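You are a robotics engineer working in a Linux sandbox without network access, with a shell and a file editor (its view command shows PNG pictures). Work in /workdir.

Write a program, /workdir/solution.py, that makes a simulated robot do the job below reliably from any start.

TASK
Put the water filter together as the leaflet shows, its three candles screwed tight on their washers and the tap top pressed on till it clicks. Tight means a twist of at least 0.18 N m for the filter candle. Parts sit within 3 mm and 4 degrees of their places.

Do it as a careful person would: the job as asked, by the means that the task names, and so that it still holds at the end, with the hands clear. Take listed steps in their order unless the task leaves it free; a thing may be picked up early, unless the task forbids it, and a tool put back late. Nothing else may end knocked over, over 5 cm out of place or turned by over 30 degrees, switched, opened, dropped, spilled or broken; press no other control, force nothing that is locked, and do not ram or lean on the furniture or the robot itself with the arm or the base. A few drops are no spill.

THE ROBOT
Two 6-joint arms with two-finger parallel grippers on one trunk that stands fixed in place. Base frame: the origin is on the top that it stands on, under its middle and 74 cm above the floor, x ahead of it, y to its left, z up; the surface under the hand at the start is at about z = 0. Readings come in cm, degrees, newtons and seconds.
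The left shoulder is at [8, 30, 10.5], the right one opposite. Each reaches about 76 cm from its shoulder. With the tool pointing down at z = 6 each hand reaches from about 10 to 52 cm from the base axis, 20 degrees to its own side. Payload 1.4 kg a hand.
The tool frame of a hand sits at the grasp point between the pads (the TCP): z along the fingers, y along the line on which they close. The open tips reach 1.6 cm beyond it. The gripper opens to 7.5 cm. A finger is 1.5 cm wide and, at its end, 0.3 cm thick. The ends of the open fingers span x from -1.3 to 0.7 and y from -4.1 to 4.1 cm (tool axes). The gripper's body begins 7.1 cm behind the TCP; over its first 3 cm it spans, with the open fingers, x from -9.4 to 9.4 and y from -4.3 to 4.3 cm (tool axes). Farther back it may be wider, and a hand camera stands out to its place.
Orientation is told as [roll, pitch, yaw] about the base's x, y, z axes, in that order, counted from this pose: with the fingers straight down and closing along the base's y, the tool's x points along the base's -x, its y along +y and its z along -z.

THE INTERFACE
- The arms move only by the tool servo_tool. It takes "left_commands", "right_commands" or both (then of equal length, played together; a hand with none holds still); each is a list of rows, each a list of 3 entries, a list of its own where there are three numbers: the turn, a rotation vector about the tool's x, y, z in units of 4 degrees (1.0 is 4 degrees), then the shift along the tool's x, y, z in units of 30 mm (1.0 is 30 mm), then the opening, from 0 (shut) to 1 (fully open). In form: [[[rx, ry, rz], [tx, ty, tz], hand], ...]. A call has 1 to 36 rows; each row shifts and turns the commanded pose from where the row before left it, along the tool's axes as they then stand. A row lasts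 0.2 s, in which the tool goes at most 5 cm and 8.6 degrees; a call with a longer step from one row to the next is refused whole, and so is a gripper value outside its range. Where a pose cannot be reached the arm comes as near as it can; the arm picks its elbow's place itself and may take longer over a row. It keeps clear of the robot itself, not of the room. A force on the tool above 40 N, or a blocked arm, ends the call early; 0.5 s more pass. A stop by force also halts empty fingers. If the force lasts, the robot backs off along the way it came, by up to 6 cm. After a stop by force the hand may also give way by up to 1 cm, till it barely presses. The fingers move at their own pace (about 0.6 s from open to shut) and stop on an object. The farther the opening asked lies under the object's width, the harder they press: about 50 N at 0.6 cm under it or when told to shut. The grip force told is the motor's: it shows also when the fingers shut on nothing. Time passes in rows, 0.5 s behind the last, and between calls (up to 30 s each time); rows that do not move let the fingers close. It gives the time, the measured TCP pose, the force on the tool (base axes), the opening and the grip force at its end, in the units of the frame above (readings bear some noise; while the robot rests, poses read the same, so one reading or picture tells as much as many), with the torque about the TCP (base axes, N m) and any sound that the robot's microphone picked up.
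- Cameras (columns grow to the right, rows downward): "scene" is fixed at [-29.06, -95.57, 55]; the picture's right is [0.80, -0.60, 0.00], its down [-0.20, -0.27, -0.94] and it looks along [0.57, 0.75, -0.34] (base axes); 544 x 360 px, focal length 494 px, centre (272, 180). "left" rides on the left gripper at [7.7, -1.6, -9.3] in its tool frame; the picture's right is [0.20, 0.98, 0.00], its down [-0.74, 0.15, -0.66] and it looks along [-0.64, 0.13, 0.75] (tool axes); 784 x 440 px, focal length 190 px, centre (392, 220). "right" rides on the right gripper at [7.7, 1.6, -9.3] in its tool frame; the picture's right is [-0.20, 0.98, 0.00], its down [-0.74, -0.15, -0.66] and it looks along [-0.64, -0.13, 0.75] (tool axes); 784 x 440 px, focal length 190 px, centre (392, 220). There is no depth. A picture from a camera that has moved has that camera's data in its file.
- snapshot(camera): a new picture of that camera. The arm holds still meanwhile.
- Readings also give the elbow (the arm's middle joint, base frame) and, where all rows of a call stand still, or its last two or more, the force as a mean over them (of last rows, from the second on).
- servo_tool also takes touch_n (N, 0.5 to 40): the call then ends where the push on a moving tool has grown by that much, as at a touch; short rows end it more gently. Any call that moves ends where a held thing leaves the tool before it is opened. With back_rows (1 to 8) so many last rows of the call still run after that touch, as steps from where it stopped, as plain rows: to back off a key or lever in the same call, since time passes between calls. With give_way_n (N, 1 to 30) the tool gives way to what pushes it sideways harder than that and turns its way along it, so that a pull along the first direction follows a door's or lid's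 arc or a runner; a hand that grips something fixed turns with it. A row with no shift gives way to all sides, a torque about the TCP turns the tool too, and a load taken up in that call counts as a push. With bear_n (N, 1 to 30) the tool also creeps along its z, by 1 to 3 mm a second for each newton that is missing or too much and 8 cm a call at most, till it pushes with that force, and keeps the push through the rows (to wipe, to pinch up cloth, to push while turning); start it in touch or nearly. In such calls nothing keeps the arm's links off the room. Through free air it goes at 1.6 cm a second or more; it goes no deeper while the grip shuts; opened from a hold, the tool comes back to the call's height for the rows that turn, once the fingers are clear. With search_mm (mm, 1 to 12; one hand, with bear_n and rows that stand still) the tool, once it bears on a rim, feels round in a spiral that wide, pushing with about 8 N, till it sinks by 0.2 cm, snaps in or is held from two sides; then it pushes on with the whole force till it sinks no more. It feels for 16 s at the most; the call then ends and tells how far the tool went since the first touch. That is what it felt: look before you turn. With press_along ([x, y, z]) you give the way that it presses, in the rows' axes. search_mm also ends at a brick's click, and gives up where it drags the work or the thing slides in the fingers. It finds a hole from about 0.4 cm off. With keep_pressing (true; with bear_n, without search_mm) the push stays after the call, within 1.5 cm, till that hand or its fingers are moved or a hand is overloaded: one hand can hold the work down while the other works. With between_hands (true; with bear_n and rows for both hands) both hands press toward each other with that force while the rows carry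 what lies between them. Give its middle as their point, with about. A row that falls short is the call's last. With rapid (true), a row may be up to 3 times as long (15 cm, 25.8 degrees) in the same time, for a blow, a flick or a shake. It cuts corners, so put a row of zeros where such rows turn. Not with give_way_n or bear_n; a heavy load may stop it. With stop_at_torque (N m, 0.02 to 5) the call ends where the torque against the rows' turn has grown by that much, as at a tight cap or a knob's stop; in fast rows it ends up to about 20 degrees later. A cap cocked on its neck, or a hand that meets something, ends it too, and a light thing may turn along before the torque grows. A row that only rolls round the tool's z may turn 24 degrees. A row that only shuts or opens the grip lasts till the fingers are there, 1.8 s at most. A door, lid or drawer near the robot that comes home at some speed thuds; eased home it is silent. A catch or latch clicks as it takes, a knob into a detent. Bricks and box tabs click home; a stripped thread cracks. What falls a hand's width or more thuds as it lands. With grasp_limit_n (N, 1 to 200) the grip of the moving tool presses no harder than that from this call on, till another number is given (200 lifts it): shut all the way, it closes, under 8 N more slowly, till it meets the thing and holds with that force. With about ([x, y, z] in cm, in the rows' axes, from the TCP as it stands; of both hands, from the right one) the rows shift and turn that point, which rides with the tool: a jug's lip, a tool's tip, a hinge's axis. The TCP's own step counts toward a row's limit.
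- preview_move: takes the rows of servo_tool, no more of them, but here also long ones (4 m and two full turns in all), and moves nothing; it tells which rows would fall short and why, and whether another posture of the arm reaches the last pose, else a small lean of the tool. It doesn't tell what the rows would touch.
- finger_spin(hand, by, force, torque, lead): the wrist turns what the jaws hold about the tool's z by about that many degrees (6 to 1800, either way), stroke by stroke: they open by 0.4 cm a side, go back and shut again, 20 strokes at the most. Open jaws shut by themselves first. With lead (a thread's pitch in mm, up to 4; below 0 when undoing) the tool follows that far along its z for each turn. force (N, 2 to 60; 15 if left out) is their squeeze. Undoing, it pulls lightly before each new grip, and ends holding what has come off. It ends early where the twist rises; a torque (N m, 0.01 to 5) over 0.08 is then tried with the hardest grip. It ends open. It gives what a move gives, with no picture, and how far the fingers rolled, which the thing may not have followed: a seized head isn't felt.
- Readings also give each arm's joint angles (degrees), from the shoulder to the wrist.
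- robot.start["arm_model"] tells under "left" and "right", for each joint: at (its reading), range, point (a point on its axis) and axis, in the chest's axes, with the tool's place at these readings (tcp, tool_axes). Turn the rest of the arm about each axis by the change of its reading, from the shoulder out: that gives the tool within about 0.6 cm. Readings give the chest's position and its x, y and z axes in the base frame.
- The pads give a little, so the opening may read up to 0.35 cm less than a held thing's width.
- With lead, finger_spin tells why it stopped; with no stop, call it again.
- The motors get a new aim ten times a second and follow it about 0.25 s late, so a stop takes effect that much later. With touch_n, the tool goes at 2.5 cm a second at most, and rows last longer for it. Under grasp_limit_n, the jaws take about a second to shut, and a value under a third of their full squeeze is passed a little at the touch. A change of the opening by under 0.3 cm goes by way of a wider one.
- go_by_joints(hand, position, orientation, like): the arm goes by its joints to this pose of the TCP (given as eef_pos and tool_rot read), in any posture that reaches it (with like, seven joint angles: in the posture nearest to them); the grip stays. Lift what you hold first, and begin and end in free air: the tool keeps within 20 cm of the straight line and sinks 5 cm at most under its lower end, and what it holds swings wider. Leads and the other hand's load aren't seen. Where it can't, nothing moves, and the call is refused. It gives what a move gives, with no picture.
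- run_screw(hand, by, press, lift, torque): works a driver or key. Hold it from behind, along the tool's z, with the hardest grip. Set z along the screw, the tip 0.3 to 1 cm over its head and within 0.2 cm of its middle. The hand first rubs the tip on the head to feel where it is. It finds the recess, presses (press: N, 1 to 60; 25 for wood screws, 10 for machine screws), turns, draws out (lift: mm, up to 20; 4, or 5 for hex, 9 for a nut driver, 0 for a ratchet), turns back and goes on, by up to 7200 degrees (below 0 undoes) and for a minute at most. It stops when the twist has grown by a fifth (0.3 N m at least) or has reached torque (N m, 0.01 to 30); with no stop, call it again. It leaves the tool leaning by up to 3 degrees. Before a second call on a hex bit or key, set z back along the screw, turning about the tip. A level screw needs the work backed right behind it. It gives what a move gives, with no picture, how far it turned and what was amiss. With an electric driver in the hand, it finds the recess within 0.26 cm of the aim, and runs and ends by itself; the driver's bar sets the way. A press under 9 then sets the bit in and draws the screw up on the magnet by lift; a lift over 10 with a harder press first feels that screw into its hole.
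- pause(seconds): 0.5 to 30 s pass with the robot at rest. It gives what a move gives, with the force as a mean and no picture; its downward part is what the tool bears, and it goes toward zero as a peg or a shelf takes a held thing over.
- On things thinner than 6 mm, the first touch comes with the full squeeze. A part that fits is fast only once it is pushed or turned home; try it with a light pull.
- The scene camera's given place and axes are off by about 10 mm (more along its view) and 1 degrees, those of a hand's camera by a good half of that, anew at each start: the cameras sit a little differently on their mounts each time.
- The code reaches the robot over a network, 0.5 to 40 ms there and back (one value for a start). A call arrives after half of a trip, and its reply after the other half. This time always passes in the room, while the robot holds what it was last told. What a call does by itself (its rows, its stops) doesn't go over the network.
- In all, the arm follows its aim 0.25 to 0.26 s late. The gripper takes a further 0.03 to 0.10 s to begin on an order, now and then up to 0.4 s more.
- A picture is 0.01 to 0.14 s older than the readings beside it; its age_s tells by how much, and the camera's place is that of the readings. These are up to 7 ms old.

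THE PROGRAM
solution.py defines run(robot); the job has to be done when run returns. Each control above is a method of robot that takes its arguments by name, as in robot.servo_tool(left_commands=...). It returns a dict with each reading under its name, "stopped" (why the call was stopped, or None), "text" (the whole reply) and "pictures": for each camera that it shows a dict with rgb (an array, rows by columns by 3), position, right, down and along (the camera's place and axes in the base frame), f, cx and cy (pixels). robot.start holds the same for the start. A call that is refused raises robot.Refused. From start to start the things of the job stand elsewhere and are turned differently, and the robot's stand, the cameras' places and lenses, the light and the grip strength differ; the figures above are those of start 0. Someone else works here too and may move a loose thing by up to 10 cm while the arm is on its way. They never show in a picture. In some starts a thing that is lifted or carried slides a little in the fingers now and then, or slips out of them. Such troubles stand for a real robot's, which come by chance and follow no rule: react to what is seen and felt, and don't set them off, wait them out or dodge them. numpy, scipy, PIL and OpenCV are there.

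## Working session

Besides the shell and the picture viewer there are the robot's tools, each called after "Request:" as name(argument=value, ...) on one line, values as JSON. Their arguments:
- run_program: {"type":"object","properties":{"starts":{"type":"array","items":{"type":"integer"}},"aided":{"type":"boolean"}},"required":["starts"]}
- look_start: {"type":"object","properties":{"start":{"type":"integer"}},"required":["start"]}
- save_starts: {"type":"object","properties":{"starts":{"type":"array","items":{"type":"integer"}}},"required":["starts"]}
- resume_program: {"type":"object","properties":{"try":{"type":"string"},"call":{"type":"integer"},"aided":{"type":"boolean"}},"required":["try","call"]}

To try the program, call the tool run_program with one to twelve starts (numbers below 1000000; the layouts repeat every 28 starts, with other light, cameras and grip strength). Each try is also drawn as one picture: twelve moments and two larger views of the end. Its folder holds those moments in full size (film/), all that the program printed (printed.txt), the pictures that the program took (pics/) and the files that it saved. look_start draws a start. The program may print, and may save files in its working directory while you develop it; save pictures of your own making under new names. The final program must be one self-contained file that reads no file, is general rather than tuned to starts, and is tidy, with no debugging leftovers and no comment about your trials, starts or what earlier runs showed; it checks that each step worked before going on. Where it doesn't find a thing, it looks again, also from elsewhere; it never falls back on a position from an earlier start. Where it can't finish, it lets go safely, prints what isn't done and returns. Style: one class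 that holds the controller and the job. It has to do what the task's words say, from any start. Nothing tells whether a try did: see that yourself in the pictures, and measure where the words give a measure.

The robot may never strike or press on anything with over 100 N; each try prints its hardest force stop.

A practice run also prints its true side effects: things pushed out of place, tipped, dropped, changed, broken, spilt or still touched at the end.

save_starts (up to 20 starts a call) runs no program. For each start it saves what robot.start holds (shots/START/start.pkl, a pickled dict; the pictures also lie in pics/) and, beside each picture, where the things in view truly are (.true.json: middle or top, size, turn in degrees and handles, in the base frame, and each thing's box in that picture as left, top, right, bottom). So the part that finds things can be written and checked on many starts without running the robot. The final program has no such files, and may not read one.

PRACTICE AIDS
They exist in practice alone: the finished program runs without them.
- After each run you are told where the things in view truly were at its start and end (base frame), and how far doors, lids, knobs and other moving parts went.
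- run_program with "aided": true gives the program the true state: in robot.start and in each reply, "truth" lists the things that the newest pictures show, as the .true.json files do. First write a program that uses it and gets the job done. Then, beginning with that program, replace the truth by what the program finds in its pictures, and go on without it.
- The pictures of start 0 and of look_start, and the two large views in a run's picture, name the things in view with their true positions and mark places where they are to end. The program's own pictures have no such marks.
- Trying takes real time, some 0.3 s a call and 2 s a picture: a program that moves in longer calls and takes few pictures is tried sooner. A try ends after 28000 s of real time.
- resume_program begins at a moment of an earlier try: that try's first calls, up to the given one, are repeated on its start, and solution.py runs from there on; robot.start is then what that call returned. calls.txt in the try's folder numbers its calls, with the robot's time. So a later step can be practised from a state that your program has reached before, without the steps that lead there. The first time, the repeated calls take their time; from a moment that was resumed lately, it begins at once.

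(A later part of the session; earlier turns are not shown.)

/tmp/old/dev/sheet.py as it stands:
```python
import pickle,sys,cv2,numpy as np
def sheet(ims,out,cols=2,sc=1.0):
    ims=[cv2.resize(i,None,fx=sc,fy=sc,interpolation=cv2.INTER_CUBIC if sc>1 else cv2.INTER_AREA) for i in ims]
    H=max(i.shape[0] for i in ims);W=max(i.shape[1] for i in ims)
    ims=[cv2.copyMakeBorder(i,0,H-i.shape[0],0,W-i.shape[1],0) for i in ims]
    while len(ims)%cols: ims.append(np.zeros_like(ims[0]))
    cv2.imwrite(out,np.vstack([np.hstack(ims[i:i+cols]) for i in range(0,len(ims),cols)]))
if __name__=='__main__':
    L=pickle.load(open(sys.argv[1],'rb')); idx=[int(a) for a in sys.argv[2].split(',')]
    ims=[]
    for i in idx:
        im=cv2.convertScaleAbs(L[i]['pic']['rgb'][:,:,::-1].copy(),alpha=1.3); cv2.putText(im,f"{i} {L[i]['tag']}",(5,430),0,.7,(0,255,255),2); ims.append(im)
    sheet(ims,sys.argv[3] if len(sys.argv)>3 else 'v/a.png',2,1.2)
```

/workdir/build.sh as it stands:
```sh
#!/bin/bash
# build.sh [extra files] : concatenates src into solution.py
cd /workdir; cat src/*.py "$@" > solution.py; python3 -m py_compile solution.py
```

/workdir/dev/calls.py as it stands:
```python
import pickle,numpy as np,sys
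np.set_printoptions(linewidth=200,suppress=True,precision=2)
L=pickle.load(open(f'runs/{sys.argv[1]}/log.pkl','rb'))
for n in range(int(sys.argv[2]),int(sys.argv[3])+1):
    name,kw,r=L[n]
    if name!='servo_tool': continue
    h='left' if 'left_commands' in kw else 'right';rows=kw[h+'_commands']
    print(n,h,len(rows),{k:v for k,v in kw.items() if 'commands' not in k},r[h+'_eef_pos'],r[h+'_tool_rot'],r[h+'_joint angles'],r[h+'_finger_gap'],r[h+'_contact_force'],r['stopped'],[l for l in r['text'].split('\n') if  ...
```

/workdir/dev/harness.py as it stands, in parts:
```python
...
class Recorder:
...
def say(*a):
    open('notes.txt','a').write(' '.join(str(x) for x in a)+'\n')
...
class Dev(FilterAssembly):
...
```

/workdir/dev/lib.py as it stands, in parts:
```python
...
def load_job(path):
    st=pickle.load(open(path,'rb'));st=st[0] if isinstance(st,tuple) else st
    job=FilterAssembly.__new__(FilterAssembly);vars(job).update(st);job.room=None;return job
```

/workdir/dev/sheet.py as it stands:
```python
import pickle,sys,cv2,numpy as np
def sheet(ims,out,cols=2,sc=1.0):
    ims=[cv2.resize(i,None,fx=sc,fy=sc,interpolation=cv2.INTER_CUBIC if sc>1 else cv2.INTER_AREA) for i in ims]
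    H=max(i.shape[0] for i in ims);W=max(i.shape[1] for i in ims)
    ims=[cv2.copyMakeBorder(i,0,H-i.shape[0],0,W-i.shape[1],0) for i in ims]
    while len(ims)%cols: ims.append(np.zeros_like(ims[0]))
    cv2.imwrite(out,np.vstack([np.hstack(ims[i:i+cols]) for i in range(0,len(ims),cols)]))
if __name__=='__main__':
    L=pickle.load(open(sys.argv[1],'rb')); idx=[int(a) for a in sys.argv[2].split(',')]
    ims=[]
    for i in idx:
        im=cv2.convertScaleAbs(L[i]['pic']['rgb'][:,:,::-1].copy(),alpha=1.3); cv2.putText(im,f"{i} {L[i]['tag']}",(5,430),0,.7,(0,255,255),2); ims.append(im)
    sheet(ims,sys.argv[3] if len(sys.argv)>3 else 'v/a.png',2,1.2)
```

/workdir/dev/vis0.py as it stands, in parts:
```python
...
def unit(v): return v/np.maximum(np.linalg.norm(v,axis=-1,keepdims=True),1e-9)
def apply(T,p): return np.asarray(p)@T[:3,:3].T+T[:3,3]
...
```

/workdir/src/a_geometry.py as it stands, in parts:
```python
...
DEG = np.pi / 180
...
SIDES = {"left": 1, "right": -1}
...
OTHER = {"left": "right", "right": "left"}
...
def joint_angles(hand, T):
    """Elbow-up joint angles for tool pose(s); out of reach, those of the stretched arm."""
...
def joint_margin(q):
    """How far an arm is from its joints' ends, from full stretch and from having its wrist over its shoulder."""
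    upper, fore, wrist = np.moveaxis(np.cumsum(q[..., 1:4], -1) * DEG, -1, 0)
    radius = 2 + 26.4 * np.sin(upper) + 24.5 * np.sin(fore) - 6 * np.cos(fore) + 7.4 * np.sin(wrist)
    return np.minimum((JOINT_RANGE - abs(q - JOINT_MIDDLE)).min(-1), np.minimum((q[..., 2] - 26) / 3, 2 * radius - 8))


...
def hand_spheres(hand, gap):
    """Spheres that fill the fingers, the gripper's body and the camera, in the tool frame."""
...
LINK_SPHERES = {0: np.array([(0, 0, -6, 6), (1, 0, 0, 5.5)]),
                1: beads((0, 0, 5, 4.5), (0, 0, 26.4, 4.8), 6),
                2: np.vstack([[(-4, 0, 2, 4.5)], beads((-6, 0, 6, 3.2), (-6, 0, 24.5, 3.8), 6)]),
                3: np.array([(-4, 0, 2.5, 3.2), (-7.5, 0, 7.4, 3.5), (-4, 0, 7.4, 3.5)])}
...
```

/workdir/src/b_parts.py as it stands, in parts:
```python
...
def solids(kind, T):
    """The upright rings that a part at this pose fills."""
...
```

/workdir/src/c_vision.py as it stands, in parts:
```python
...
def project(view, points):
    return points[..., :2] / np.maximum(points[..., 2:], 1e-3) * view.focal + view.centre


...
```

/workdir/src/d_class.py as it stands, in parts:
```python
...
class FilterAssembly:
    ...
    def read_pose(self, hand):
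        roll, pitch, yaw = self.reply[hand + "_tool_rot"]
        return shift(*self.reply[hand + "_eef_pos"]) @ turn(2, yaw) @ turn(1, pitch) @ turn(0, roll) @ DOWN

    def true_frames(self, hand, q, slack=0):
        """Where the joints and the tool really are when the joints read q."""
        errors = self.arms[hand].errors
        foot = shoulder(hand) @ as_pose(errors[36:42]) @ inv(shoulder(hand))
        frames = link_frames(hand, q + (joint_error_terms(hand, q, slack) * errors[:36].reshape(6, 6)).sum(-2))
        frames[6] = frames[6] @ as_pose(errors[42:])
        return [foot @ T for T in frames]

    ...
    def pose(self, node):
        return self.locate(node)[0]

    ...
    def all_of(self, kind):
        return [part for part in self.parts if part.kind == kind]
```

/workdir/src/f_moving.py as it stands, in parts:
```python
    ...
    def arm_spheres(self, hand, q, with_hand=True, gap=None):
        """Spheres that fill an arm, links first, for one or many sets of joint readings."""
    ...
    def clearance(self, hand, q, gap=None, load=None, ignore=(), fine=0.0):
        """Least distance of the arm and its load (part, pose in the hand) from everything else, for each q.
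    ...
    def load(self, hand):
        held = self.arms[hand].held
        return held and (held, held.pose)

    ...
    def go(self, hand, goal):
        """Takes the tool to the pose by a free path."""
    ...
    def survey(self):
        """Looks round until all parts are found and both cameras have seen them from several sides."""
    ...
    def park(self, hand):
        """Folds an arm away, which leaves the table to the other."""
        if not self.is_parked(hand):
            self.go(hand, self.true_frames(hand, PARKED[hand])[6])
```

View /workdir/v/a.png

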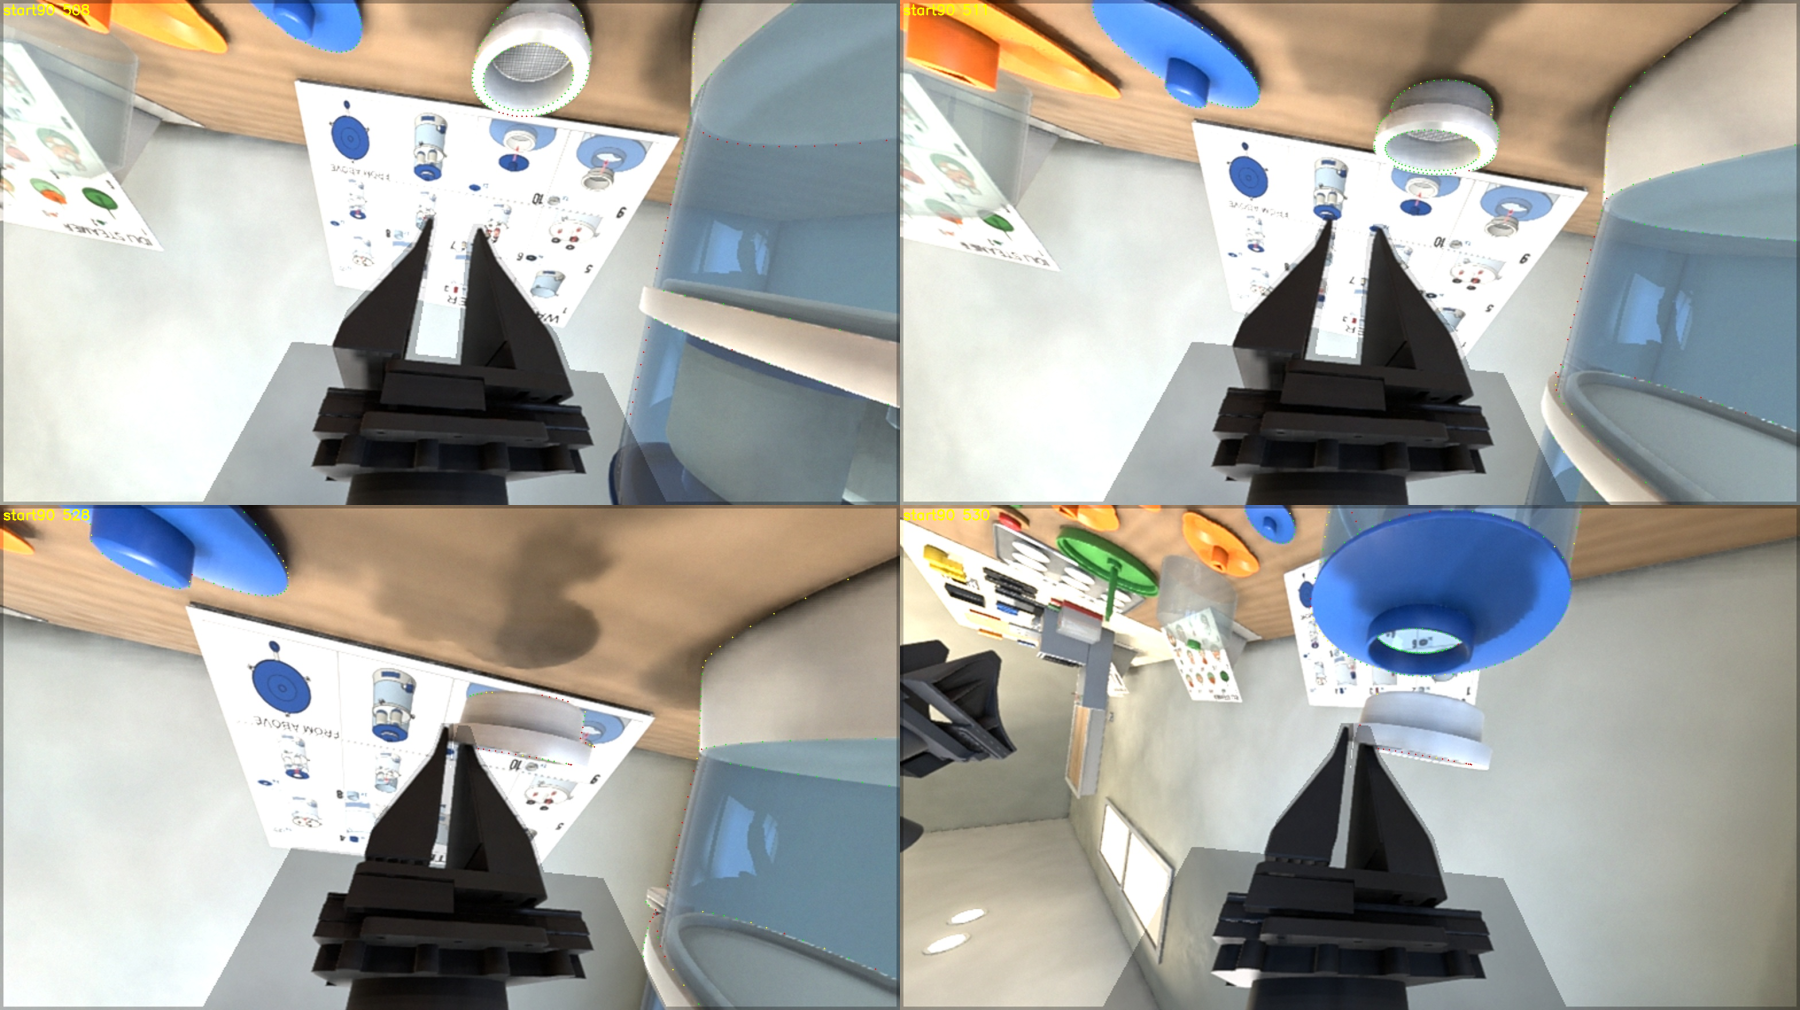

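```bash
cd /workdir; cat > dev/msgs.py <<'E'
import pickle,glob,re,collections,sys
C=collections.Counter();ex={}
for f in sorted(glob.glob('runs/*/log.pkl')):
    if f[5:8]<sys.argv[1]: continue
    try: L=pickle.load(open(f,'rb'))
    except Exception as e: continue
    hits=[]
    for n,(name,kw,r) in enumerate(L):
        if name!='servo_tool': continue
        for l in r['text'].split('\n'):
            if l.startswith(('left_','right_','time','chest')) or 'joints allow' in l: continue
            k=re.sub(r'[-\d.]+','#',l)[:110];C[k]+=1;ex.setdefault(k,(f,n))
            if 'leant' in l: hits.append((n,l.replace('leant on something, up to','').replace('the ','')))
    if hits: print(f[5:-8],hits)
for k,c in C.most_common(25): print(c,k,ex[k])
E
python3 dev/msgs.py 020 | cut -c1-420
```

```text
022_start6 [(526, 'left forearm  4 N'), (528, 'left forearm  5 N'), (530, 'left forearm  5 N'), (531, 'left forearm  6 N'), (532, 'left forearm  7 N'), (533, 'left forearm  7 N'), (534, 'left forearm  7 N')]
024_start15 [(294, 'left forearm  6 N'), (296, 'left forearm  6 N'), (298, 'left forearm  5 N'), (299, 'left forearm  5 N'), (300, 'left forearm  7 N'), (301, 'left forearm  6 N'), (302, 'left forearm  6 N')]
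024_start8 [(309, 'left forearm  5 N'), (311, 'left forearm  5 N'), (312, 'left forearm  6 N'), (313, 'left forearm  8 N'), (314, 'left forearm  7 N')]
024_start9 [(302, 'left forearm  4 N'), (310, 'left forearm  5 N'), (312, 'left forearm  4 N'), (314, 'left forearm  4 N'), (315, 'left forearm  6 N'), (316, 'left forearm  6 N'), (317, 'left forearm  6 N'), (318, 'left forearm  4 N')]
029_start76 [(509, 'left forearm  5 N'), (511, 'left forearm  7 N'), (513, 'left forearm  6 N'), (514, 'left forearm  6 N'), (515, 'left forearm  7 N'), (516, 'left forearm  7 N'), (517, 'left forearm  7 N')]
034_start90 [(509, 'left forearm  6 N'), (510, 'left forearm  4 N'), (512, 'left forearm  5 N'), (514, 'left forearm  8 N'), (516, 'left forearm  7 N'), (517, 'left forearm  8 N'), (518, 'left forearm  9 N'), (519, 'left forearm  9 N')]
126 stops so far: #, the hardest at # N ('runs/023_start43/log.pkl', 17)
107 left hand out of reach, approached as far as the arm can: row # (row #: joint # at its end (# is at the should ('runs/023_start43/log.pkl', 18)
88 stopped in row # (left hand): the torque grew by the amount asked; the commanded pose is now the measured one ('runs/021_start0/log.pkl', 249)
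43 heard: snap ('runs/021_start0/log.pkl', 62)
42 the left forearm leant on something, up to # N ('runs/022_start6/log.pkl', 526)
22 stops so far: # ('runs/025_start23/log.pkl', 110)
17 heard: thud ('runs/025_start16/log.pkl', 29)
13 left hand out of reach, approached as far as the arm can: row # (row #: the arm would meet the robot's body; s ('runs/025_start19/log.pkl', 300)
8 head pan, tilt: [#, #] ('runs/023_start35/log.pkl', 1)
7 stopped in row # (left hand): the held thing left the tool; the commanded pose is now the measured one ('runs/021_start2/log.pkl', 75)
3 right hand out of reach, approached as far as the arm can: row # (row #: the arm would meet the robot's body;  ('runs/025_start23/log.pkl', 123)
2 stopped in row # (left hand): the force on the tool passed its limit at # N (the readings are from after the s ('runs/023_start43/log.pkl', 17)
1 left hand out of reach, approached as far as the arm can: row # (row #: the arm can't take that pose from this ('runs/024_start16/log.pkl', 35)
1 stopped in row # (left hand): the arm was blocked (arm near the robot's body); the commanded pose is now the m ('runs/025_start23/log.pkl', 110)
```

```bash
cd /workdir; for a in "022_start6 524 536" "024_start15 292 304" "024_start8 307 316" "024_start9 300 319" "029_start76 507 519"; do echo $a; python3 dev/calls.py $a | sed 's/"left joints allow[^"]*",\? *//' | cut -c1-200; done; cat > dev/_q.py <<'E'
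from lib import *
for run,ns,ck in (('034_start90',[507,509,510,514,518,519,521,523],'ck_s518'),('029_start76',[507,509,511,517],'ck_11')):
    job=load_job(f'runs/{run}/{ck}.pkl');L=pickle.load(open(f'runs/{run}/log.pkl','rb'))
    for n in ns:
        job.reply=L[n][2];q=joint_angles('left',job.read_pose('left'));S=job.arm_spheres('left',q)
        out=[]
        for p in job.parts:
            for x,y,inner,outer,bottom,top in solids(p.kind,job.pose(p)):
                r=np.hypot(S[:,0]-x,S[:,1]-y);dr,dz=np.maximum(inner-r,r-outer),np.maximum(bottom-S[:,2],S[:,2]-top)
                d=np.hypot(np.maximum(dr,0),np.maximum(dz,0))-S[:,3];i=d[:18].argmin();out.append((round(d[i],1),p.kind,int(i)))
        print(run,n,q.round(),sorted(out)[:3],'leant' in job.reply['text'])
    print([ (t['name'],t['centre'],t['tilt']) for n in ns for t in L[n][2].get('truth',[]) if t['name'] in('filter lid','water filter base')])
E
python3 dev/_q.py | sed 's/np.float64//g'
```

```text
022_start6 524 536
524 left 20 {} [44.41, -13.34, 16.58] [-6.4, -51.9, -2.8] [55.4, 43.8, 0.0, 45.8, 47.8, 123.6, 36.1] 2.66 [-0.7, 0.2, 0.3] None []
526 left 5 {} [47.84, -14.8, 8.64] [-8.0, -53.2, -1.4] [53.4, 49.6, 0.0, 55.1, 30.1, 122.6, 34.0] 2.66 [-0.4, -0.3, 0.9] None ['the left forearm leant on something, up to 4 N']
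528 left 5 {} [47.59, -14.36, 4.04] [-5.9, -52.1, -3.2] [53.3, 50.9, 0.0, 62.3, 23.2, 122.4, 34.0] 2.66 [-0.6, -0.6, 0.8] None ['the left forearm leant on something, up to 5 N']
530 left 1 {} [47.65, -14.38, 4.06] [-6.2, -52.0, -3.0] [53.2, 51.0, 0.0, 62.0, 23.3, 122.3, 34.0] 2.66 [-0.4, -0.1, -0.3] None ['the left forearm leant on something, up to 5 N']
531 left 1 {} [47.78, -14.4, 4.09] [-6.4, -52.0, -2.7] [53.1, 51.2, 0.0, 61.6, 23.5, 122.2, 34.1] 2.66 [-1.6, 0.7, -0.7] None ['the left forearm leant on something, up to 6 N']
532 left 1 {} [47.99, -14.33, 4.27] [-6.2, -52.3, -2.5] [53.0, 51.4, 0.0, 60.9, 23.9, 122.6, 34.1] 2.66 [-0.8, -1.6, 0.0] None ['the left forearm leant on something, up to 7 N']
533 left 1 {} [48.0, -14.42, 4.25] [-6.5, -52.3, -2.3] [53.0, 51.5, 0.0, 60.9, 23.7, 122.5, 34.1] 0.83 [-0.6, -1.1, 0.7] None ['the left forearm leant on something, up to 7 N']
534 left 5 {} [48.95, -13.09, 6.97] [-4.6, -51.3, -2.4] [51.5, 51.3, 0.0, 54.2, 32.1, 122.4, 34.1] 0.83 [-0.5, 1.8, -0.7] None ['the left forearm leant on something, up to 7 N']
536 left 27 {} [35.82, 6.18, 38.07] [-4.4, -52.6, -35.0] [37.3, 8.1, 0.0, 45.1, 74.1, 87.5, 1.4] 0.83 [0.8, -1.5, 1.7] None []
024_start15 292 304
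292 left 25 {} [44.15, -14.52, 16.42] [-4.4, -46.8, -17.2] [53.6, 47.6, 0.0, 37.3, 52.3, 111.7, 26.0] 2.66 [0.0, -0.7, 0.4] None []
294 left 7 {} [47.24, -16.36, 8.0] [-5.7, -48.2, -16.6] [52.2, 52.3, 0.0, 49.4, 33.5, 110.6, 24.5] 2.66 [-0.7, -0.5, -0.3] None ['the left forearm leant on something, up to 6 N']
296 left 5 {} [47.23, -15.79, 3.17] [-3.2, -46.1, -18.3] [51.9, 54.4, 0.0, 55.2, 28.0, 110.6, 24.2] 2.66 [-0.2, 0.6, -0.1] None ['the left forearm leant on something, up to 6 N']
298 left 1 {} [47.38, -15.91, 3.11] [-3.3, -45.9, -18.2] [51.8, 55.2, 0.0, 53.8, 28.8, 110.4, 24.2] 2.66 [-3.1, 1.8, 0.1] None ['the left forearm leant on something, up to 5 N']
299 left 1 {} [47.53, -15.96, 3.15] [-3.6, -46.4, -18.1] [51.7, 54.9, 0.0, 54.4, 28.0, 110.4, 24.1] 2.66 [-0.5, -1.2, 0.1] None ['the left forearm leant on something, up to 5 N']
300 left 1 {} [47.57, -15.89, 3.18] [-3.7, -46.7, -17.9] [51.7, 54.6, 0.0, 55.1, 27.3, 110.5, 24.1] 2.66 [-0.6, -1.1, 1.0] None ['the left forearm leant on something, up to 7 N']
301 left 1 {} [47.52, -15.81, 3.15] [-3.6, -46.3, -17.9] [51.6, 54.7, 0.0, 54.9, 27.8, 110.4, 24.2] 0.89 [-2.4, 0.5, 0.2] None ['the left forearm leant on something, up to 6 N']
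302 left 4 {} [48.6, -14.47, 6.19] [-2.9, -45.4, -17.0] [50.0, 54.6, 0.0, 47.5, 36.2, 110.3, 24.1] 0.89 [0.8, -1.8, -0.6] None ['the left forearm leant on something, up to 6 N']
303 left 5 {} [45.24, -13.34, 7.3] [-3.2, -56.4, -16.7] [53.9, 38.2, 0.0, 80.4, 9.8, 117.3, 22.1] 0.89 [2.1, -3.3, -1.0] None []
024_start8 307 316
307 left 6 {} [48.45, -16.69, 7.0] [-6.4, -51.4, -2.7] [53.9, 59.5, 0.0, 39.2, 38.5, 122.3, 35.1] 2.64 [-2.6, 3.3, -0.2] None []
309 left 4 {} [48.6, -16.64, 3.86] [-6.9, -51.3, -2.2] [53.7, 59.4, 0.0, 46.5, 31.3, 122.2, 35.3] 2.64 [-1.8, 3.4, -0.1] None ['the left forearm leant on something, up to 5 N']
311 left 1 {} [48.68, -16.45, 3.76] [-5.8, -51.0, -2.9] [53.6, 59.8, 0.0, 45.5, 32.3, 122.3, 35.1] 2.64 [-1.7, 0.4, 0.6] None ['the left forearm leant on something, up to 5 N']
312 left 1 {} [48.7, -16.42, 3.52] [-5.8, -51.2, -3.2] [53.5, 59.4, 0.0, 47.1, 31.0, 122.1, 34.7] 2.64 [1.0, -2.8, -0.1] None ['the left forearm leant on something, up to 6 N']
313 left 1 {} [48.69, -16.23, 3.35] [-5.2, -50.7, -3.3] [53.4, 59.9, 0.0, 46.1, 32.2, 122.2, 35.0] 2.64 [-2.7, 1.9, -0.8] None ['the left forearm leant on something, up to 8 N']
314 left 6 {} [46.89, -15.68, 6.2] [-7.6, -62.3, -1.1] [56.7, 47.2, 0.0, 70.7, 9.3, 130.5, 30.3] 2.64 [1.7, -2.5, 0.0] None ['the left forearm leant on something, up to 7 N']
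316 left 36 {} [35.88, 15.84, 36.65] [-4.4, -58.7, -20.8] [24.5, -13.4, 0.0, 75.8, 58.9, 88.7, 1.9] 2.64 [-0.6, -0.9, -0.9] None []
024_start9 300 319
300 left 29 {} [43.67, -18.0, 18.4] [-8.4, -56.5, -15.7] [57.2, 44.0, 0.0, 45.7, 37.6, 115.9, 24.0] 2.67 [-1.4, 2.1, -0.5] None []
302 left 7 {} [46.76, -20.01, 8.89] [-8.9, -56.8, -15.4] [55.5, 52.0, 0.0, 53.5, 20.9, 114.5, 22.8] 2.67 [-2.6, 3.3, -0.7] None ['the left forearm leant on something, up to 4 N']
304 left 4 {} [46.68, -19.76, 5.94] [-8.0, -56.4, -16.2] [55.5, 52.5, 0.0, 58.9, 15.6, 114.5, 22.7] 2.67 [1.9, -3.7, 0.9] None []
306 left 5 {} [46.43, -18.33, 9.21] [-8.6, -61.2, -14.2] [55.8, 45.2, 0.0, 68.1, 9.3, 117.5, 21.1] 2.67 [0.5, -1.6, -0.3] None []
308 left 4 {} [43.72, -16.34, 10.01] [-7.1, -60.3, -14.8] [57.3, 37.9, 0.0, 77.7, 8.7, 119.4, 22.6] 2.67 [1.6, -0.9, -0.3] None []
310 left 4 {} [46.94, -19.62, 9.45] [-8.8, -57.2, -15.1] [55.3, 51.0, 0.0, 54.3, 20.8, 114.8, 22.7] 2.67 [-3.3, 3.3, -1.1] None ['the left forearm leant on something, up to 5 N']
312 left 4 {} [46.68, -19.56, 6.11] [-7.8, -56.4, -16.2] [55.4, 52.0, 0.0, 59.5, 15.5, 114.7, 22.6] 2.67 [0.7, -2.8, 1.4] None ['the left forearm leant on something, up to 4 N']
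314 left 1 {} [46.75, -19.55, 5.98] [-8.0, -56.6, -16.1] [55.4, 52.1, 0.0, 59.8, 15.0, 114.5, 22.5] 2.67 [-3.4, 2.3, 0.7] None ['the left forearm leant on something, up to 4 N']
315 left 1 {} [46.84, -19.62, 5.97] [-7.8, -56.4, -16.2] [55.3, 52.5, 0.0, 58.9, 15.7, 114.6, 22.6] 2.67 [-1.4, 1.3, 0.5] None ['the left forearm leant on something, up to 6 N']
316 left 1 {} [46.88, -19.62, 6.0] [-7.9, -56.5, -16.2] [55.3, 52.5, 0.0, 59.0, 15.5, 114.5, 22.5] 2.67 [-0.9, -0.7, 1.2] None ['the left forearm leant on something, up to 6 N']
317 left 1 {} [46.94, -19.68, 5.9] [-8.2, -56.9, -15.9] [55.3, 52.5, 0.0, 59.4, 14.6, 114.6, 22.5] 0.79 [-0.8, 0.1, 0.5] None ['the left forearm leant on something, up to 6 N']
318 left 5 {} [47.64, -18.91, 8.65] [-6.2, -55.5, -16.7] [54.4, 53.0, 0.0, 51.2, 24.1, 114.6, 22.4] 0.79 [1.5, -3.4, 0.2] None ['the left forearm leant on something, up to 4 N']
319 left 5 {} [43.7, -17.35, 9.33] [-9.7, -66.5, -12.5] [58.7, 38.2, 0.0, 83.8, -4.2, 122.5, 20.0] 0.79 [2.3, -2.3, -0.9] None []
029_start76 507 519
507 left 26 {} [44.89, -13.21, 15.71] [-1.3, -49.7, -17.9] [53.3, 42.3, 0.0, 49.9, 43.4, 115.1, 24.4] 2.69 [-0.6, 1.5, -0.6] None []
509 left 7 {} [48.2, -15.56, 8.2] [-2.4, -51.8, -17.4] [52.1, 50.3, 0.0, 54.4, 28.1, 114.4, 22.8] 2.69 [0.6, 0.3, 0.4] None ['the left forearm leant on something, up to 5 N']
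511 left 5 {} [47.89, -15.07, 3.06] [0.0, -49.7, -19.8] [52.0, 52.3, 0.0, 61.1, 21.6, 114.1, 22.2] 2.69 [-1.8, 1.1, 0.5] None ['the left forearm leant on something, up to 7 N']
513 left 1 {} [48.09, -15.22, 3.15] [-1.0, -50.3, -18.7] [51.9, 52.3, 0.0, 61.3, 20.7, 114.0, 22.5] 2.69 [-0.9, -2.0, 0.4] None ['the left forearm leant on something, up to 6 N']
514 left 1 {} [48.08, -15.02, 3.06] [-0.3, -50.1, -19.1] [51.9, 52.4, 0.0, 61.2, 21.1, 114.2, 22.4] 2.69 [-0.4, -0.4, 0.2] None ['the left forearm leant on something, up to 6 N']
515 left 1 {} [48.09, -14.89, 3.03] [-0.1, -49.6, -19.0] [51.8, 52.6, 0.0, 60.6, 22.1, 114.2, 22.7] 2.69 [-0.3, -1.3, 0.5] None ['the left forearm leant on something, up to 7 N']
516 left 1 {} [48.1, -14.88, 3.02] [0.0, -49.5, -19.2] [51.8, 52.6, 0.0, 60.6, 22.1, 114.2, 22.5] 0.88 [-1.3, -1.0, 0.2] None ['the left forearm leant on something, up to 7 N']
517 left 4 {} [48.81, -13.64, 5.18] [1.6, -47.9, -19.2] [50.5, 52.5, 0.0, 54.8, 30.0, 114.2, 22.5] 0.88 [1.8, -2.4, -0.7] None ['the left forearm leant on something, up to 7 N']
519 left 35 {} [36.22, 7.06, 37.3] [-0.5, -49.3, -37.1] [37.0, 11.0, 0.0, 40.7, 78.9, 89.5, 0.0] 0.87 [0.6, -0.5, 1.1] None []
034_start90 507 [-55.  43.  47.  47. -34. -36.] [((6.1), 'lid', 13), ((6.7), 'tank', 13), ((8.7), 'lid', 13)] False
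034_start90 509 [-54.  49.  56.  29. -32. -34.] [((2.0), 'lid', 12), ((2.3), 'tank', 12), ((6.1), 'lid', 12)] True
034_start90 510 [-56.  43.  60.  32. -34. -36.] [((3.7), 'lid', 13), ((4.1), 'tank', 13), ((7.6), 'lid', 13)] True
034_start90 514 [-53.  50.  62.  23. -32. -34.] [((1.8), 'lid', 12), ((1.9), 'tank', 12), ((3.7), 'base', 14)] True
034_start90 518 [-53.  51.  61.  24. -32. -34.] [((1.7), 'lid', 12), ((1.7), 'tank', 12), ((3.4), 'base', 14)] True
034_start90 519 [-57.  40.  83.   3. -42. -30.] [((3.9), 'base', 14), ((4.3), 'tank', 13), ((4.5), 'deck', 14)] True
034_start90 521 [-53.  60.  37.  45. -39. -44.] [((1.8), 'lid', 12), ((2.0), 'tank', 12), ((5.4), 'candle', 11)] False
034_start90 523 [-53.  57.  50.  35. -39. -44.] [((2.0), 'lid', 11), ((2.0), 'tank', 12), ((3.8), 'base', 13)] False
[('water filter base', [39.5, 5.5, 8.8], 0), ('filter lid', [41.3, 5.3, 28.3], 0), ('water filter base', [39.5, 5.5, 8.8], 0), ('filter lid', [41.4, 5.5, 28.3], 0), ('water filter base', [39.5, 5.5, 8.8], 0), ('filter lid', [41.4, 5.5, 28.3], 0), ('water filter base', [39.5, 5.5, 8.8], 0), ('filter lid', [41.5, 5.4, 28.3], 0), ('water filter base', [39.5, 5.4, 8.8], 0), ('filter lid', [41.6, 5.5, 28.3], 0), ('water filter base', [39.5, 5.4, 8.8], 0), ('filter lid', [41.4, 5.5, 28.3], 0), ('water filter base', [39.5, 5.4, 8.8], 0), ('filter lid', [41.4, 5.5, 28.3], 0), ('water filter base', [39.5, 5.4, 8.8], 0), ('filter lid', [41.4, 5.5, 28.3], 0)]
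029_start76 507 [-53.  42.  50.  43. -25. -24.] [((5.6), 'lid', 13), ((6.2), 'tank', 13), ((8.2), 'lid', 13)] False
029_start76 509 [-52.  50.  54.  28. -24. -23.] [((2.0), 'lid', 12), ((2.2), 'tank', 12), ((6.1), 'lid', 12)] True
029_start76 511 [-52.  52.  61.  22. -24. -22.] [((2.0), 'tank', 12), ((2.2), 'lid', 12), ((3.0), 'base', 14)] True
029_start76 517 [-50.  52.  55.  30. -24. -22.] [((0.7), 'lid', 12), ((1.0), 'tank', 12), ((4.6), 'base', 14)] True
[('water filter base', [39.4, 6.0, 8.8], 0), ('filter lid', [41.3, 5.7, 28.3], 0), ('water filter base', [39.4, 6.0, 8.8], 0), ('filter lid', [41.4, 5.8, 28.3], 0), ('water filter base', [39.4, 6.0, 8.8], 0), ('filter lid', [41.4, 5.8, 28.3], 0), ('water filter base', [39.4, 5.9, 8.8], 0), ('filter lid', [42.7, 6.8, 29.2], 8)]
```

```bash
cd /workdir; ls runs/034_start90/film; cat > dev/_q.py <<'E'
from lib import *
for run,ns,ck in (('034_start90',[509,512,514,516,518,521,523,526],'ck_s518'),('029_start76',[509,511,515,517],'ck_11'),('022_start6',[526,528,533,534],'ck_11'),('024_start15',[294,296,300,302],'ck_11'),('024_start8',[307,309,313],'ck_11'),('024_start9',[302,304,310,314,316,318],'ck_11')):
    job=load_job(f'runs/{run}/{ck}.pkl');L=pickle.load(open(f'runs/{run}/log.pkl','rb'))
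    lid=job.pose(job.all_of('lid')[0])
    a=np.arange(0,360,2);rim=apply(lid,np.c_[8.16*np.cos(a*DEG),8.16*np.sin(a*DEG),0*a+.7])
    for n in ns:
        job.reply=L[n][2];q=joint_angles('left',job.read_pose('left'));F=job.true_frames('left',q)[2]
        P=apply(inv(F),rim);i=abs(P[:,1]).argmin();down=F[2,:3]
        print(run,n,q.round(),'rim in forearm',P[i].round(1),'down',(-down).round(2),'leant' in job.reply['text'])
E
python3 dev/_q.py
```

```text
00_0s.png
01_41s.png
02_64s.png
03_109s.png
04_158s.png
05_207s.png
06_291s.png
07_369s.png
08_515s.png
09_712s.png
10_798s.png
11_911s.png
034_start90 509 [-54.  49.  56.  29. -32. -34.] rim in forearm [-4.8  5.5 18. ] down [ 0.96 -0.02  0.26] True
034_start90 512 [-54.  49.  57.  29. -32. -34.] rim in forearm [-5.2  5.6 17.8] down [ 0.96 -0.02  0.28] True
034_start90 514 [-53.  50.  62.  23. -32. -34.] rim in forearm [-7.5  5.4 16.6] down [ 0.92 -0.02  0.39] True
034_start90 516 [-53.  51.  62.  23. -32. -34.] rim in forearm [-7.7  5.3 16.4] down [ 0.92 -0.02  0.4 ] True
034_start90 518 [-53.  51.  61.  24. -32. -34.] rim in forearm [-7.7  5.1 16.2] down [ 0.92 -0.02  0.39] True
034_start90 521 [-53.  60.  37.  45. -39. -44.] rim in forearm [-6.   5.3 15.1] down [ 0.99 -0.02  0.13] False
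034_start90 523 [-53.  57.  50.  35. -39. -44.] rim in forearm [-8.   5.3 14.5] down [ 0.95 -0.02  0.31] False
034_start90 526 [-53.  57.  49.  35. -39. -44.] rim in forearm [-7.7  5.4 14.7] down [ 0.96 -0.02  0.29] False
029_start76 509 [-52.  50.  54.  28. -24. -23.] rim in forearm [-5.4  5.5 18.1] down [ 0.96 -0.01  0.26] True
029_start76 511 [-52.  52.  61.  22. -24. -22.] rim in forearm [-8.6  5.4 16.3] down [ 0.91 -0.01  0.41] True
029_start76 515 [-52.  53.  61.  22. -24. -23.] rim in forearm [-8.6  5.3 16.3] down [ 0.92 -0.01  0.4 ] True
029_start76 517 [-50.  52.  55.  30. -24. -22.] rim in forearm [-6.9  4.3 17.2] down [ 0.95 -0.01  0.31] TrueTraceback (most recent call last):
  File "/workdir/dev/_q.py", line 3, in <module>
    job=load_job(f'runs/{run}/{ck}.pkl');L=pickle.load(open(f'runs/{run}/log.pkl','rb'))
  File "/workdir/dev/lib.py", line 54, in load_job
    st=pickle.load(open(path,'rb'));st=st[0] if isinstance(st,tuple) else st
                   ~~~~^^^^^^^^^^^
FileNotFoundError: [Errno 2] No such file or directory: 'runs/022_start6/ck_11.pkl'
```

View /workdir/runs/034_start90/film.png

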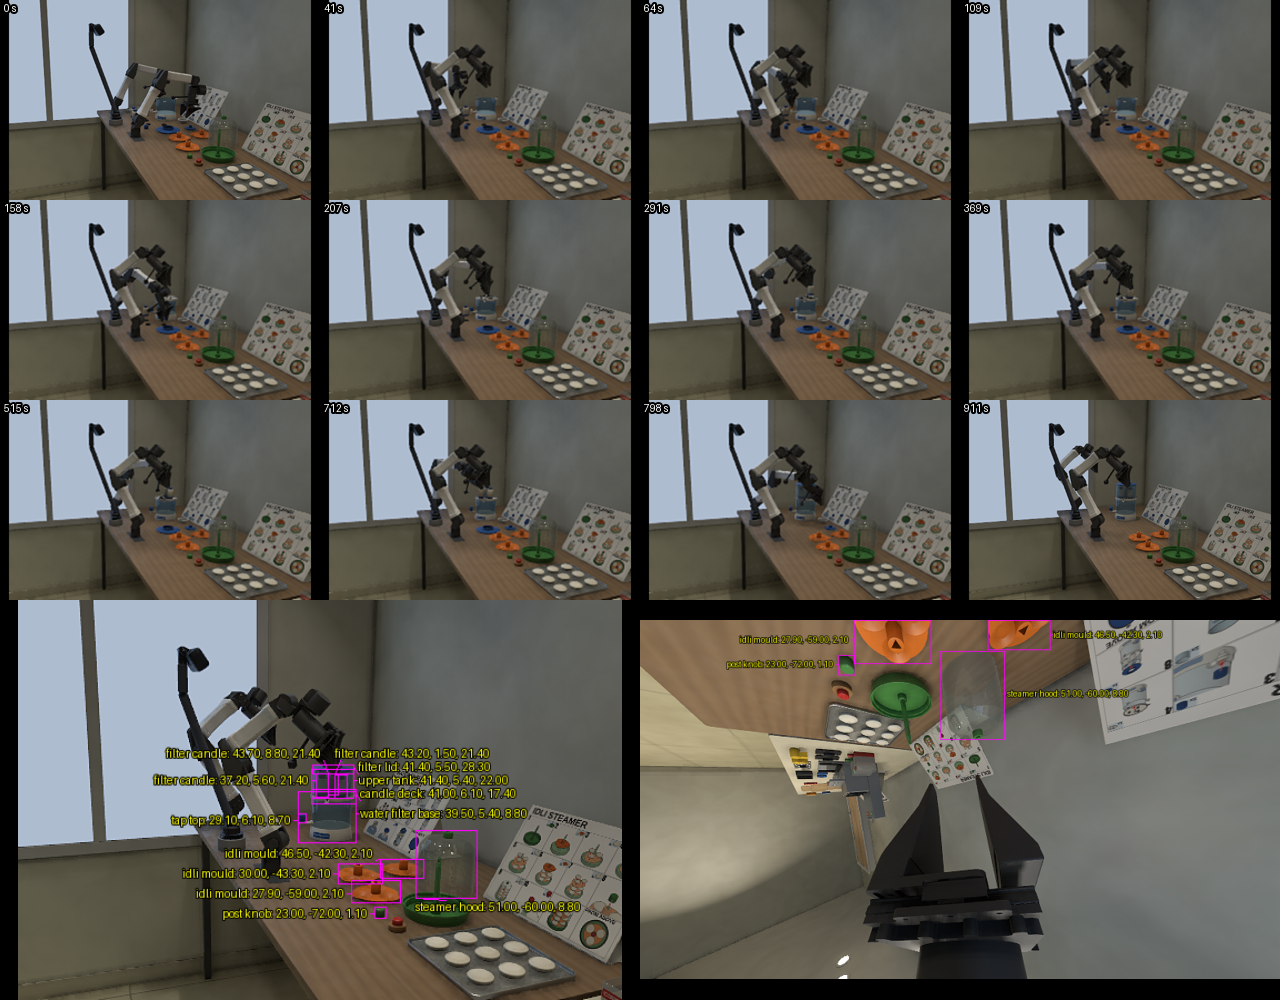

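```bash
cd /workdir; cat > dev/armpics.py <<'E'
from lib import *
c=[]
for d in sorted(glob.glob('runs/03[34]_*')):
    if not os.path.exists(d+'/ck_1.pkl'): continue
    job=load_job(d+'/ck_end.pkl');L=pickle.load(open(d+'/log.pkl','rb'))
    for n,(name,kw,r) in enumerate(L):
        if name!='snapshot': continue
        h=kw['camera'];job.reply=L[n-1][2] if 'left_eef_pos' not in r else r
        if 'left_eef_pos' not in job.reply: continue
        q={k:joint_angles(k,job.read_pose(k)) for k in SIDES};C=job.true_frames(h,q[h])[6]@job.arms[h].camera.pose
        F=job.true_frames(OTHER[h],q[OTHER[h]])[2];P=apply(inv(C)@F,[-6,0,22.]);p=r['pictures'][h]
        u=P[:2]/P[2]*p['f']+[p['cx'],p['cy']]
        if P[2]>5 and 40<u[0]<744 and 30<u[1]<400 and (u[1]<230 or abs(u[0]-392)>170):
            w=unit(apply(inv(F),C[:3,3])-[-6,0,22]);c.append((norm(P)*(1+abs(w[1])),d[5:],n,h,round(norm(P)),w.round(1),u.round()))
c.sort(key=lambda a:a[0])
for a in c[:12]: print(a[1:])
E
python3 dev/armpics.py
```

```text
('033_start78', 8, 'right', 40, array([ 0.4, -0.5,  0.8]), array([631., 368.]))
('033_start78', 394, 'right', 38, array([ 0.4, -0.9, -0.2]), array([717., 292.]))
('033_start78', 407, 'right', 42, array([ 0.6, -0.8, -0.3]), array([716., 354.]))
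('033_start82', 71, 'right', 47, array([ 0.6, -0.7, -0.4]), array([616., 370.]))
('033_start83', 188, 'left', 56, array([ 0.1,  0.7, -0.7]), array([158., 377.]))
('033_start83', 542, 'left', 54, array([ 0.1,  0.9, -0.4]), array([ 54., 277.]))
('033_start83', 544, 'left', 54, array([ 0.1,  0.9, -0.4]), array([ 44., 287.]))
('033_start83', 553, 'left', 54, array([ 0.1,  0.9, -0.4]), array([ 62., 271.]))
('034_start84', 168, 'right', 67, array([ 0.3, -0.6, -0.7]), array([646., 379.]))
('034_start85', 504, 'left', 66, array([ 0.1,  0.7, -0.7]), array([147., 387.]))
('033_start80', 483, 'left', 62, array([ 0. ,  0.9, -0.5]), array([ 58., 312.]))
('033_start80', 383, 'left', 62, array([ 0.1,  0.9, -0.4]), array([ 98., 355.]))
```

```bash
cd /workdir; cat > dev/x13.py <<'E'
@guarded
def run(robot,box):
    job=Dev(Recorder(robot));box.append(job)
    job.survey();job.park('right');rng=np.random.default_rng(1);out=[]
    for ql in ([-70,20,75,20,0,0],[-80,-5,125,-40,0,0],[-75,35,50,60,0,0]):
        ql=np.array(ql,float)
        try: job.park('right');job.go('left',job.true_frames('left',ql)[6])
        except Setback as e: say('left',ql,e);continue
        F=job.true_frames('left',job.arms['left'].q)[2];target=apply(F,[-6,0,22.])
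        q=rng.uniform([-20,-50,28,-83,-85,-115],[100,70,150,83,85,115],(60000,6));q=q[joint_margin(q)>4]
        C=job.true_frames('right',q)[6]@job.arms['right'].camera.pose;P=apply(inv(C),target[None])[:,0];u=P[:,:2]/P[:,2:]*190
        ok=(P[:,2]>8)&(abs(u[:,0])<200)&(u[:,1]>-140)&(u[:,1]<-30)&(norm(P,axis=1)<34)&(C[:,2,3]>14);q,C,P=q[ok],C[ok],P[ok]
        ok=job.clearance('right',q)>2.5;q,C,P=q[ok],C[ok],P[ok];w=unit(apply(inv(F),C[:,:3,3])-[-6,0,22]);say(len(q))
        for d in ((-1,0,0),(1,0,0),(0,-1,0),(-.7,0,.7),(-.5,0,-.8)):
            s=w@d-norm(P,axis=1)/100
            for i in np.argsort(-s)[:3]:
                if w[i]@d<.8: break
                try: job.go('right',job.true_frames('right',q[i])[6])
                except Setback as e: say(e);continue
                pic=job.robot.snapshot(camera='right')['pictures']['right'];out.append((pic,job.pose(job.arms['right'].camera),job.true_frames('left',job.arms['left'].q),d));break
    pickle.dump(out,open('arm.pkl','wb'));print(len(out))
E
./build.sh dev/harness.py dev/x13.py
```

```text
(no output)
```

Request:
run_program(starts=[85], aided=true)

```text
start 85: the program ran to its end; ended at 156 s after 42 calls; force stops 0; side effects: none; picture: runs/035_start85/film.png
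truly, at the start (base frame, cm): water filter base middle [36.8, 40.2, 8.8], turned -87.0 degrees; tap seal middle [19.7, 51.1, 1.3], turned 103.0 degrees; candle deck middle [31.7, 70.6, 2.1], turned -82.0 degrees; sealing washer middle [17.6, 22.4, 0.4], turned 89.0 degrees; sealing washer middle [35.4, 55.9, 0.4], turned -24.0 degrees; sealing washer middle [18.1, 38.3, 0.4], turned -37.0 degrees; upper tank middle [59.3, 60.7, 5.6], turned -94.0 degrees; filter lid middle [21.6, 9.6, 1.4], turned -90.0 degrees; strainer cup middle [40.2, 19.4, 1.4], turned 16.0 degrees; filler cap middle [42.5, 7.9, 1.5], turned 91.0 degrees; tap top middle [17.2, 32.0, 1.6], turned 13.0 degrees; filter candle middle [8.0, 60.9, 4.2], turned -34.0 degrees; filter candle middle [24.8, 23.4, 4.2], turned 168.0 degrees; filter candle middle [5.1, 45.1, 4.2], turned 18.0 degrees; idli mould middle [22.9, -24.0, 2.1], turned -90.0 degrees; steamer dish middle [32.5, -41.0, 7.9], turned -90.0 degrees
truly, at the end (base frame, cm): water filter base middle [36.8, 40.2, 8.8], turned -87.0 degrees; tap seal middle [19.7, 51.1, 1.3], turned 103.0 degrees; candle deck middle [31.7, 70.6, 2.1], turned -82.0 degrees; sealing washer middle [17.6, 22.4, 0.4], turned 89.0 degrees; sealing washer middle [35.4, 55.9, 0.4], turned -24.0 degrees; sealing washer middle [18.1, 38.3, 0.4], turned -37.0 degrees; upper tank middle [59.3, 60.7, 5.6], turned -94.0 degrees; filter lid middle [21.6, 9.6, 1.4], turned -90.0 degrees; strainer cup middle [40.2, 19.4, 1.4], turned 16.0 degrees; filler cap middle [42.5, 7.9, 1.5], turned 91.0 degrees; tap top middle [17.2, 32.0, 1.6], turned 13.0 degrees; filter candle middle [8.0, 60.9, 4.2], turned -34.0 degrees; filter candle middle [24.8, 23.4, 4.2], turned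 168.0 degrees; filter candle middle [5.1, 45.1, 4.2], turned 18.0 degrees; idli mould middle [22.9, -24.0, 2.1], turned -90.0 degrees; idli mould middle [25.0, -8.3, 2.1], turned -55.0 degrees
3
```

```bash
cd /workdir; tail -12 runs/035_start85/notes.txt | cut -c1-120; cat > dev/armov.py <<'E'
from lib import *
out=pickle.load(open(sys.argv[1]+'/arm.pkl','rb'));ims=[]
for pic,C,frames,d in out:
    im=cv2.resize(cv2.convertScaleAbs(pic['rgb'][:,:,::-1],alpha=1.6),None,fx=2,fy=2,interpolation=cv2.INTER_CUBIC);v=Record(focal=pic['f']*2,centre=np.array([pic['cx'],pic['cy']])*2-.5)
    m=np.zeros(im.shape[:2],'u1');ball=unit(np.random.default_rng(0).normal(size=(300,3)))
    for k,S in {**LINK_SPHERES,6:hand_spheres('left',7.5)}.items():
        for s in S:
            P=apply(inv(C)@frames[k],s[:3]+s[3]*ball)
            if P[:,2].min()>1: cv2.fillConvexPoly(m,cv2.convexHull(project(v,P).round().astype('i4')),1)
    cv2.drawContours(im,cv2.findContours(m,cv2.RETR_LIST,cv2.CHAIN_APPROX_NONE)[0],-1,(0,255,0),1)
    for y in range(-8,9,2):
        u=project(v,apply(inv(C)@frames[2],[-6,y,24.5]));cv2.circle(im,tuple(u.round().astype(int)),2,(0,0,255) if y>0 else (255,0,0),-1)
    print(d,apply(inv(frames[2]),C[:3,3]));ims.append(im[:700,284:1284])
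sheet(ims,'v/a.png',2,.9)
E
python3 dev/armov.py runs/035_start85
```

```text
10 look left tank n20 sh0.10 col0.42 sur1 BAD
13 look right base n152 sh0.67 col0.95 sur2 m30:0.42 BAD
16 look left 
18 MOUNT right (np.float64(0.89), np.float64(0.58)) [0 0 0]
18 look right 
20 look left 
22 look right 
24 look left 
1
12
0
checkpoint end call 42
(-0.7, 0, 0.7) [-25.26   4.16  41.34]
(-1, 0, 0) [-36.64  -6.01  25.72]
(-0.7, 0, 0.7) [-29.52   8.98  39.83]
```

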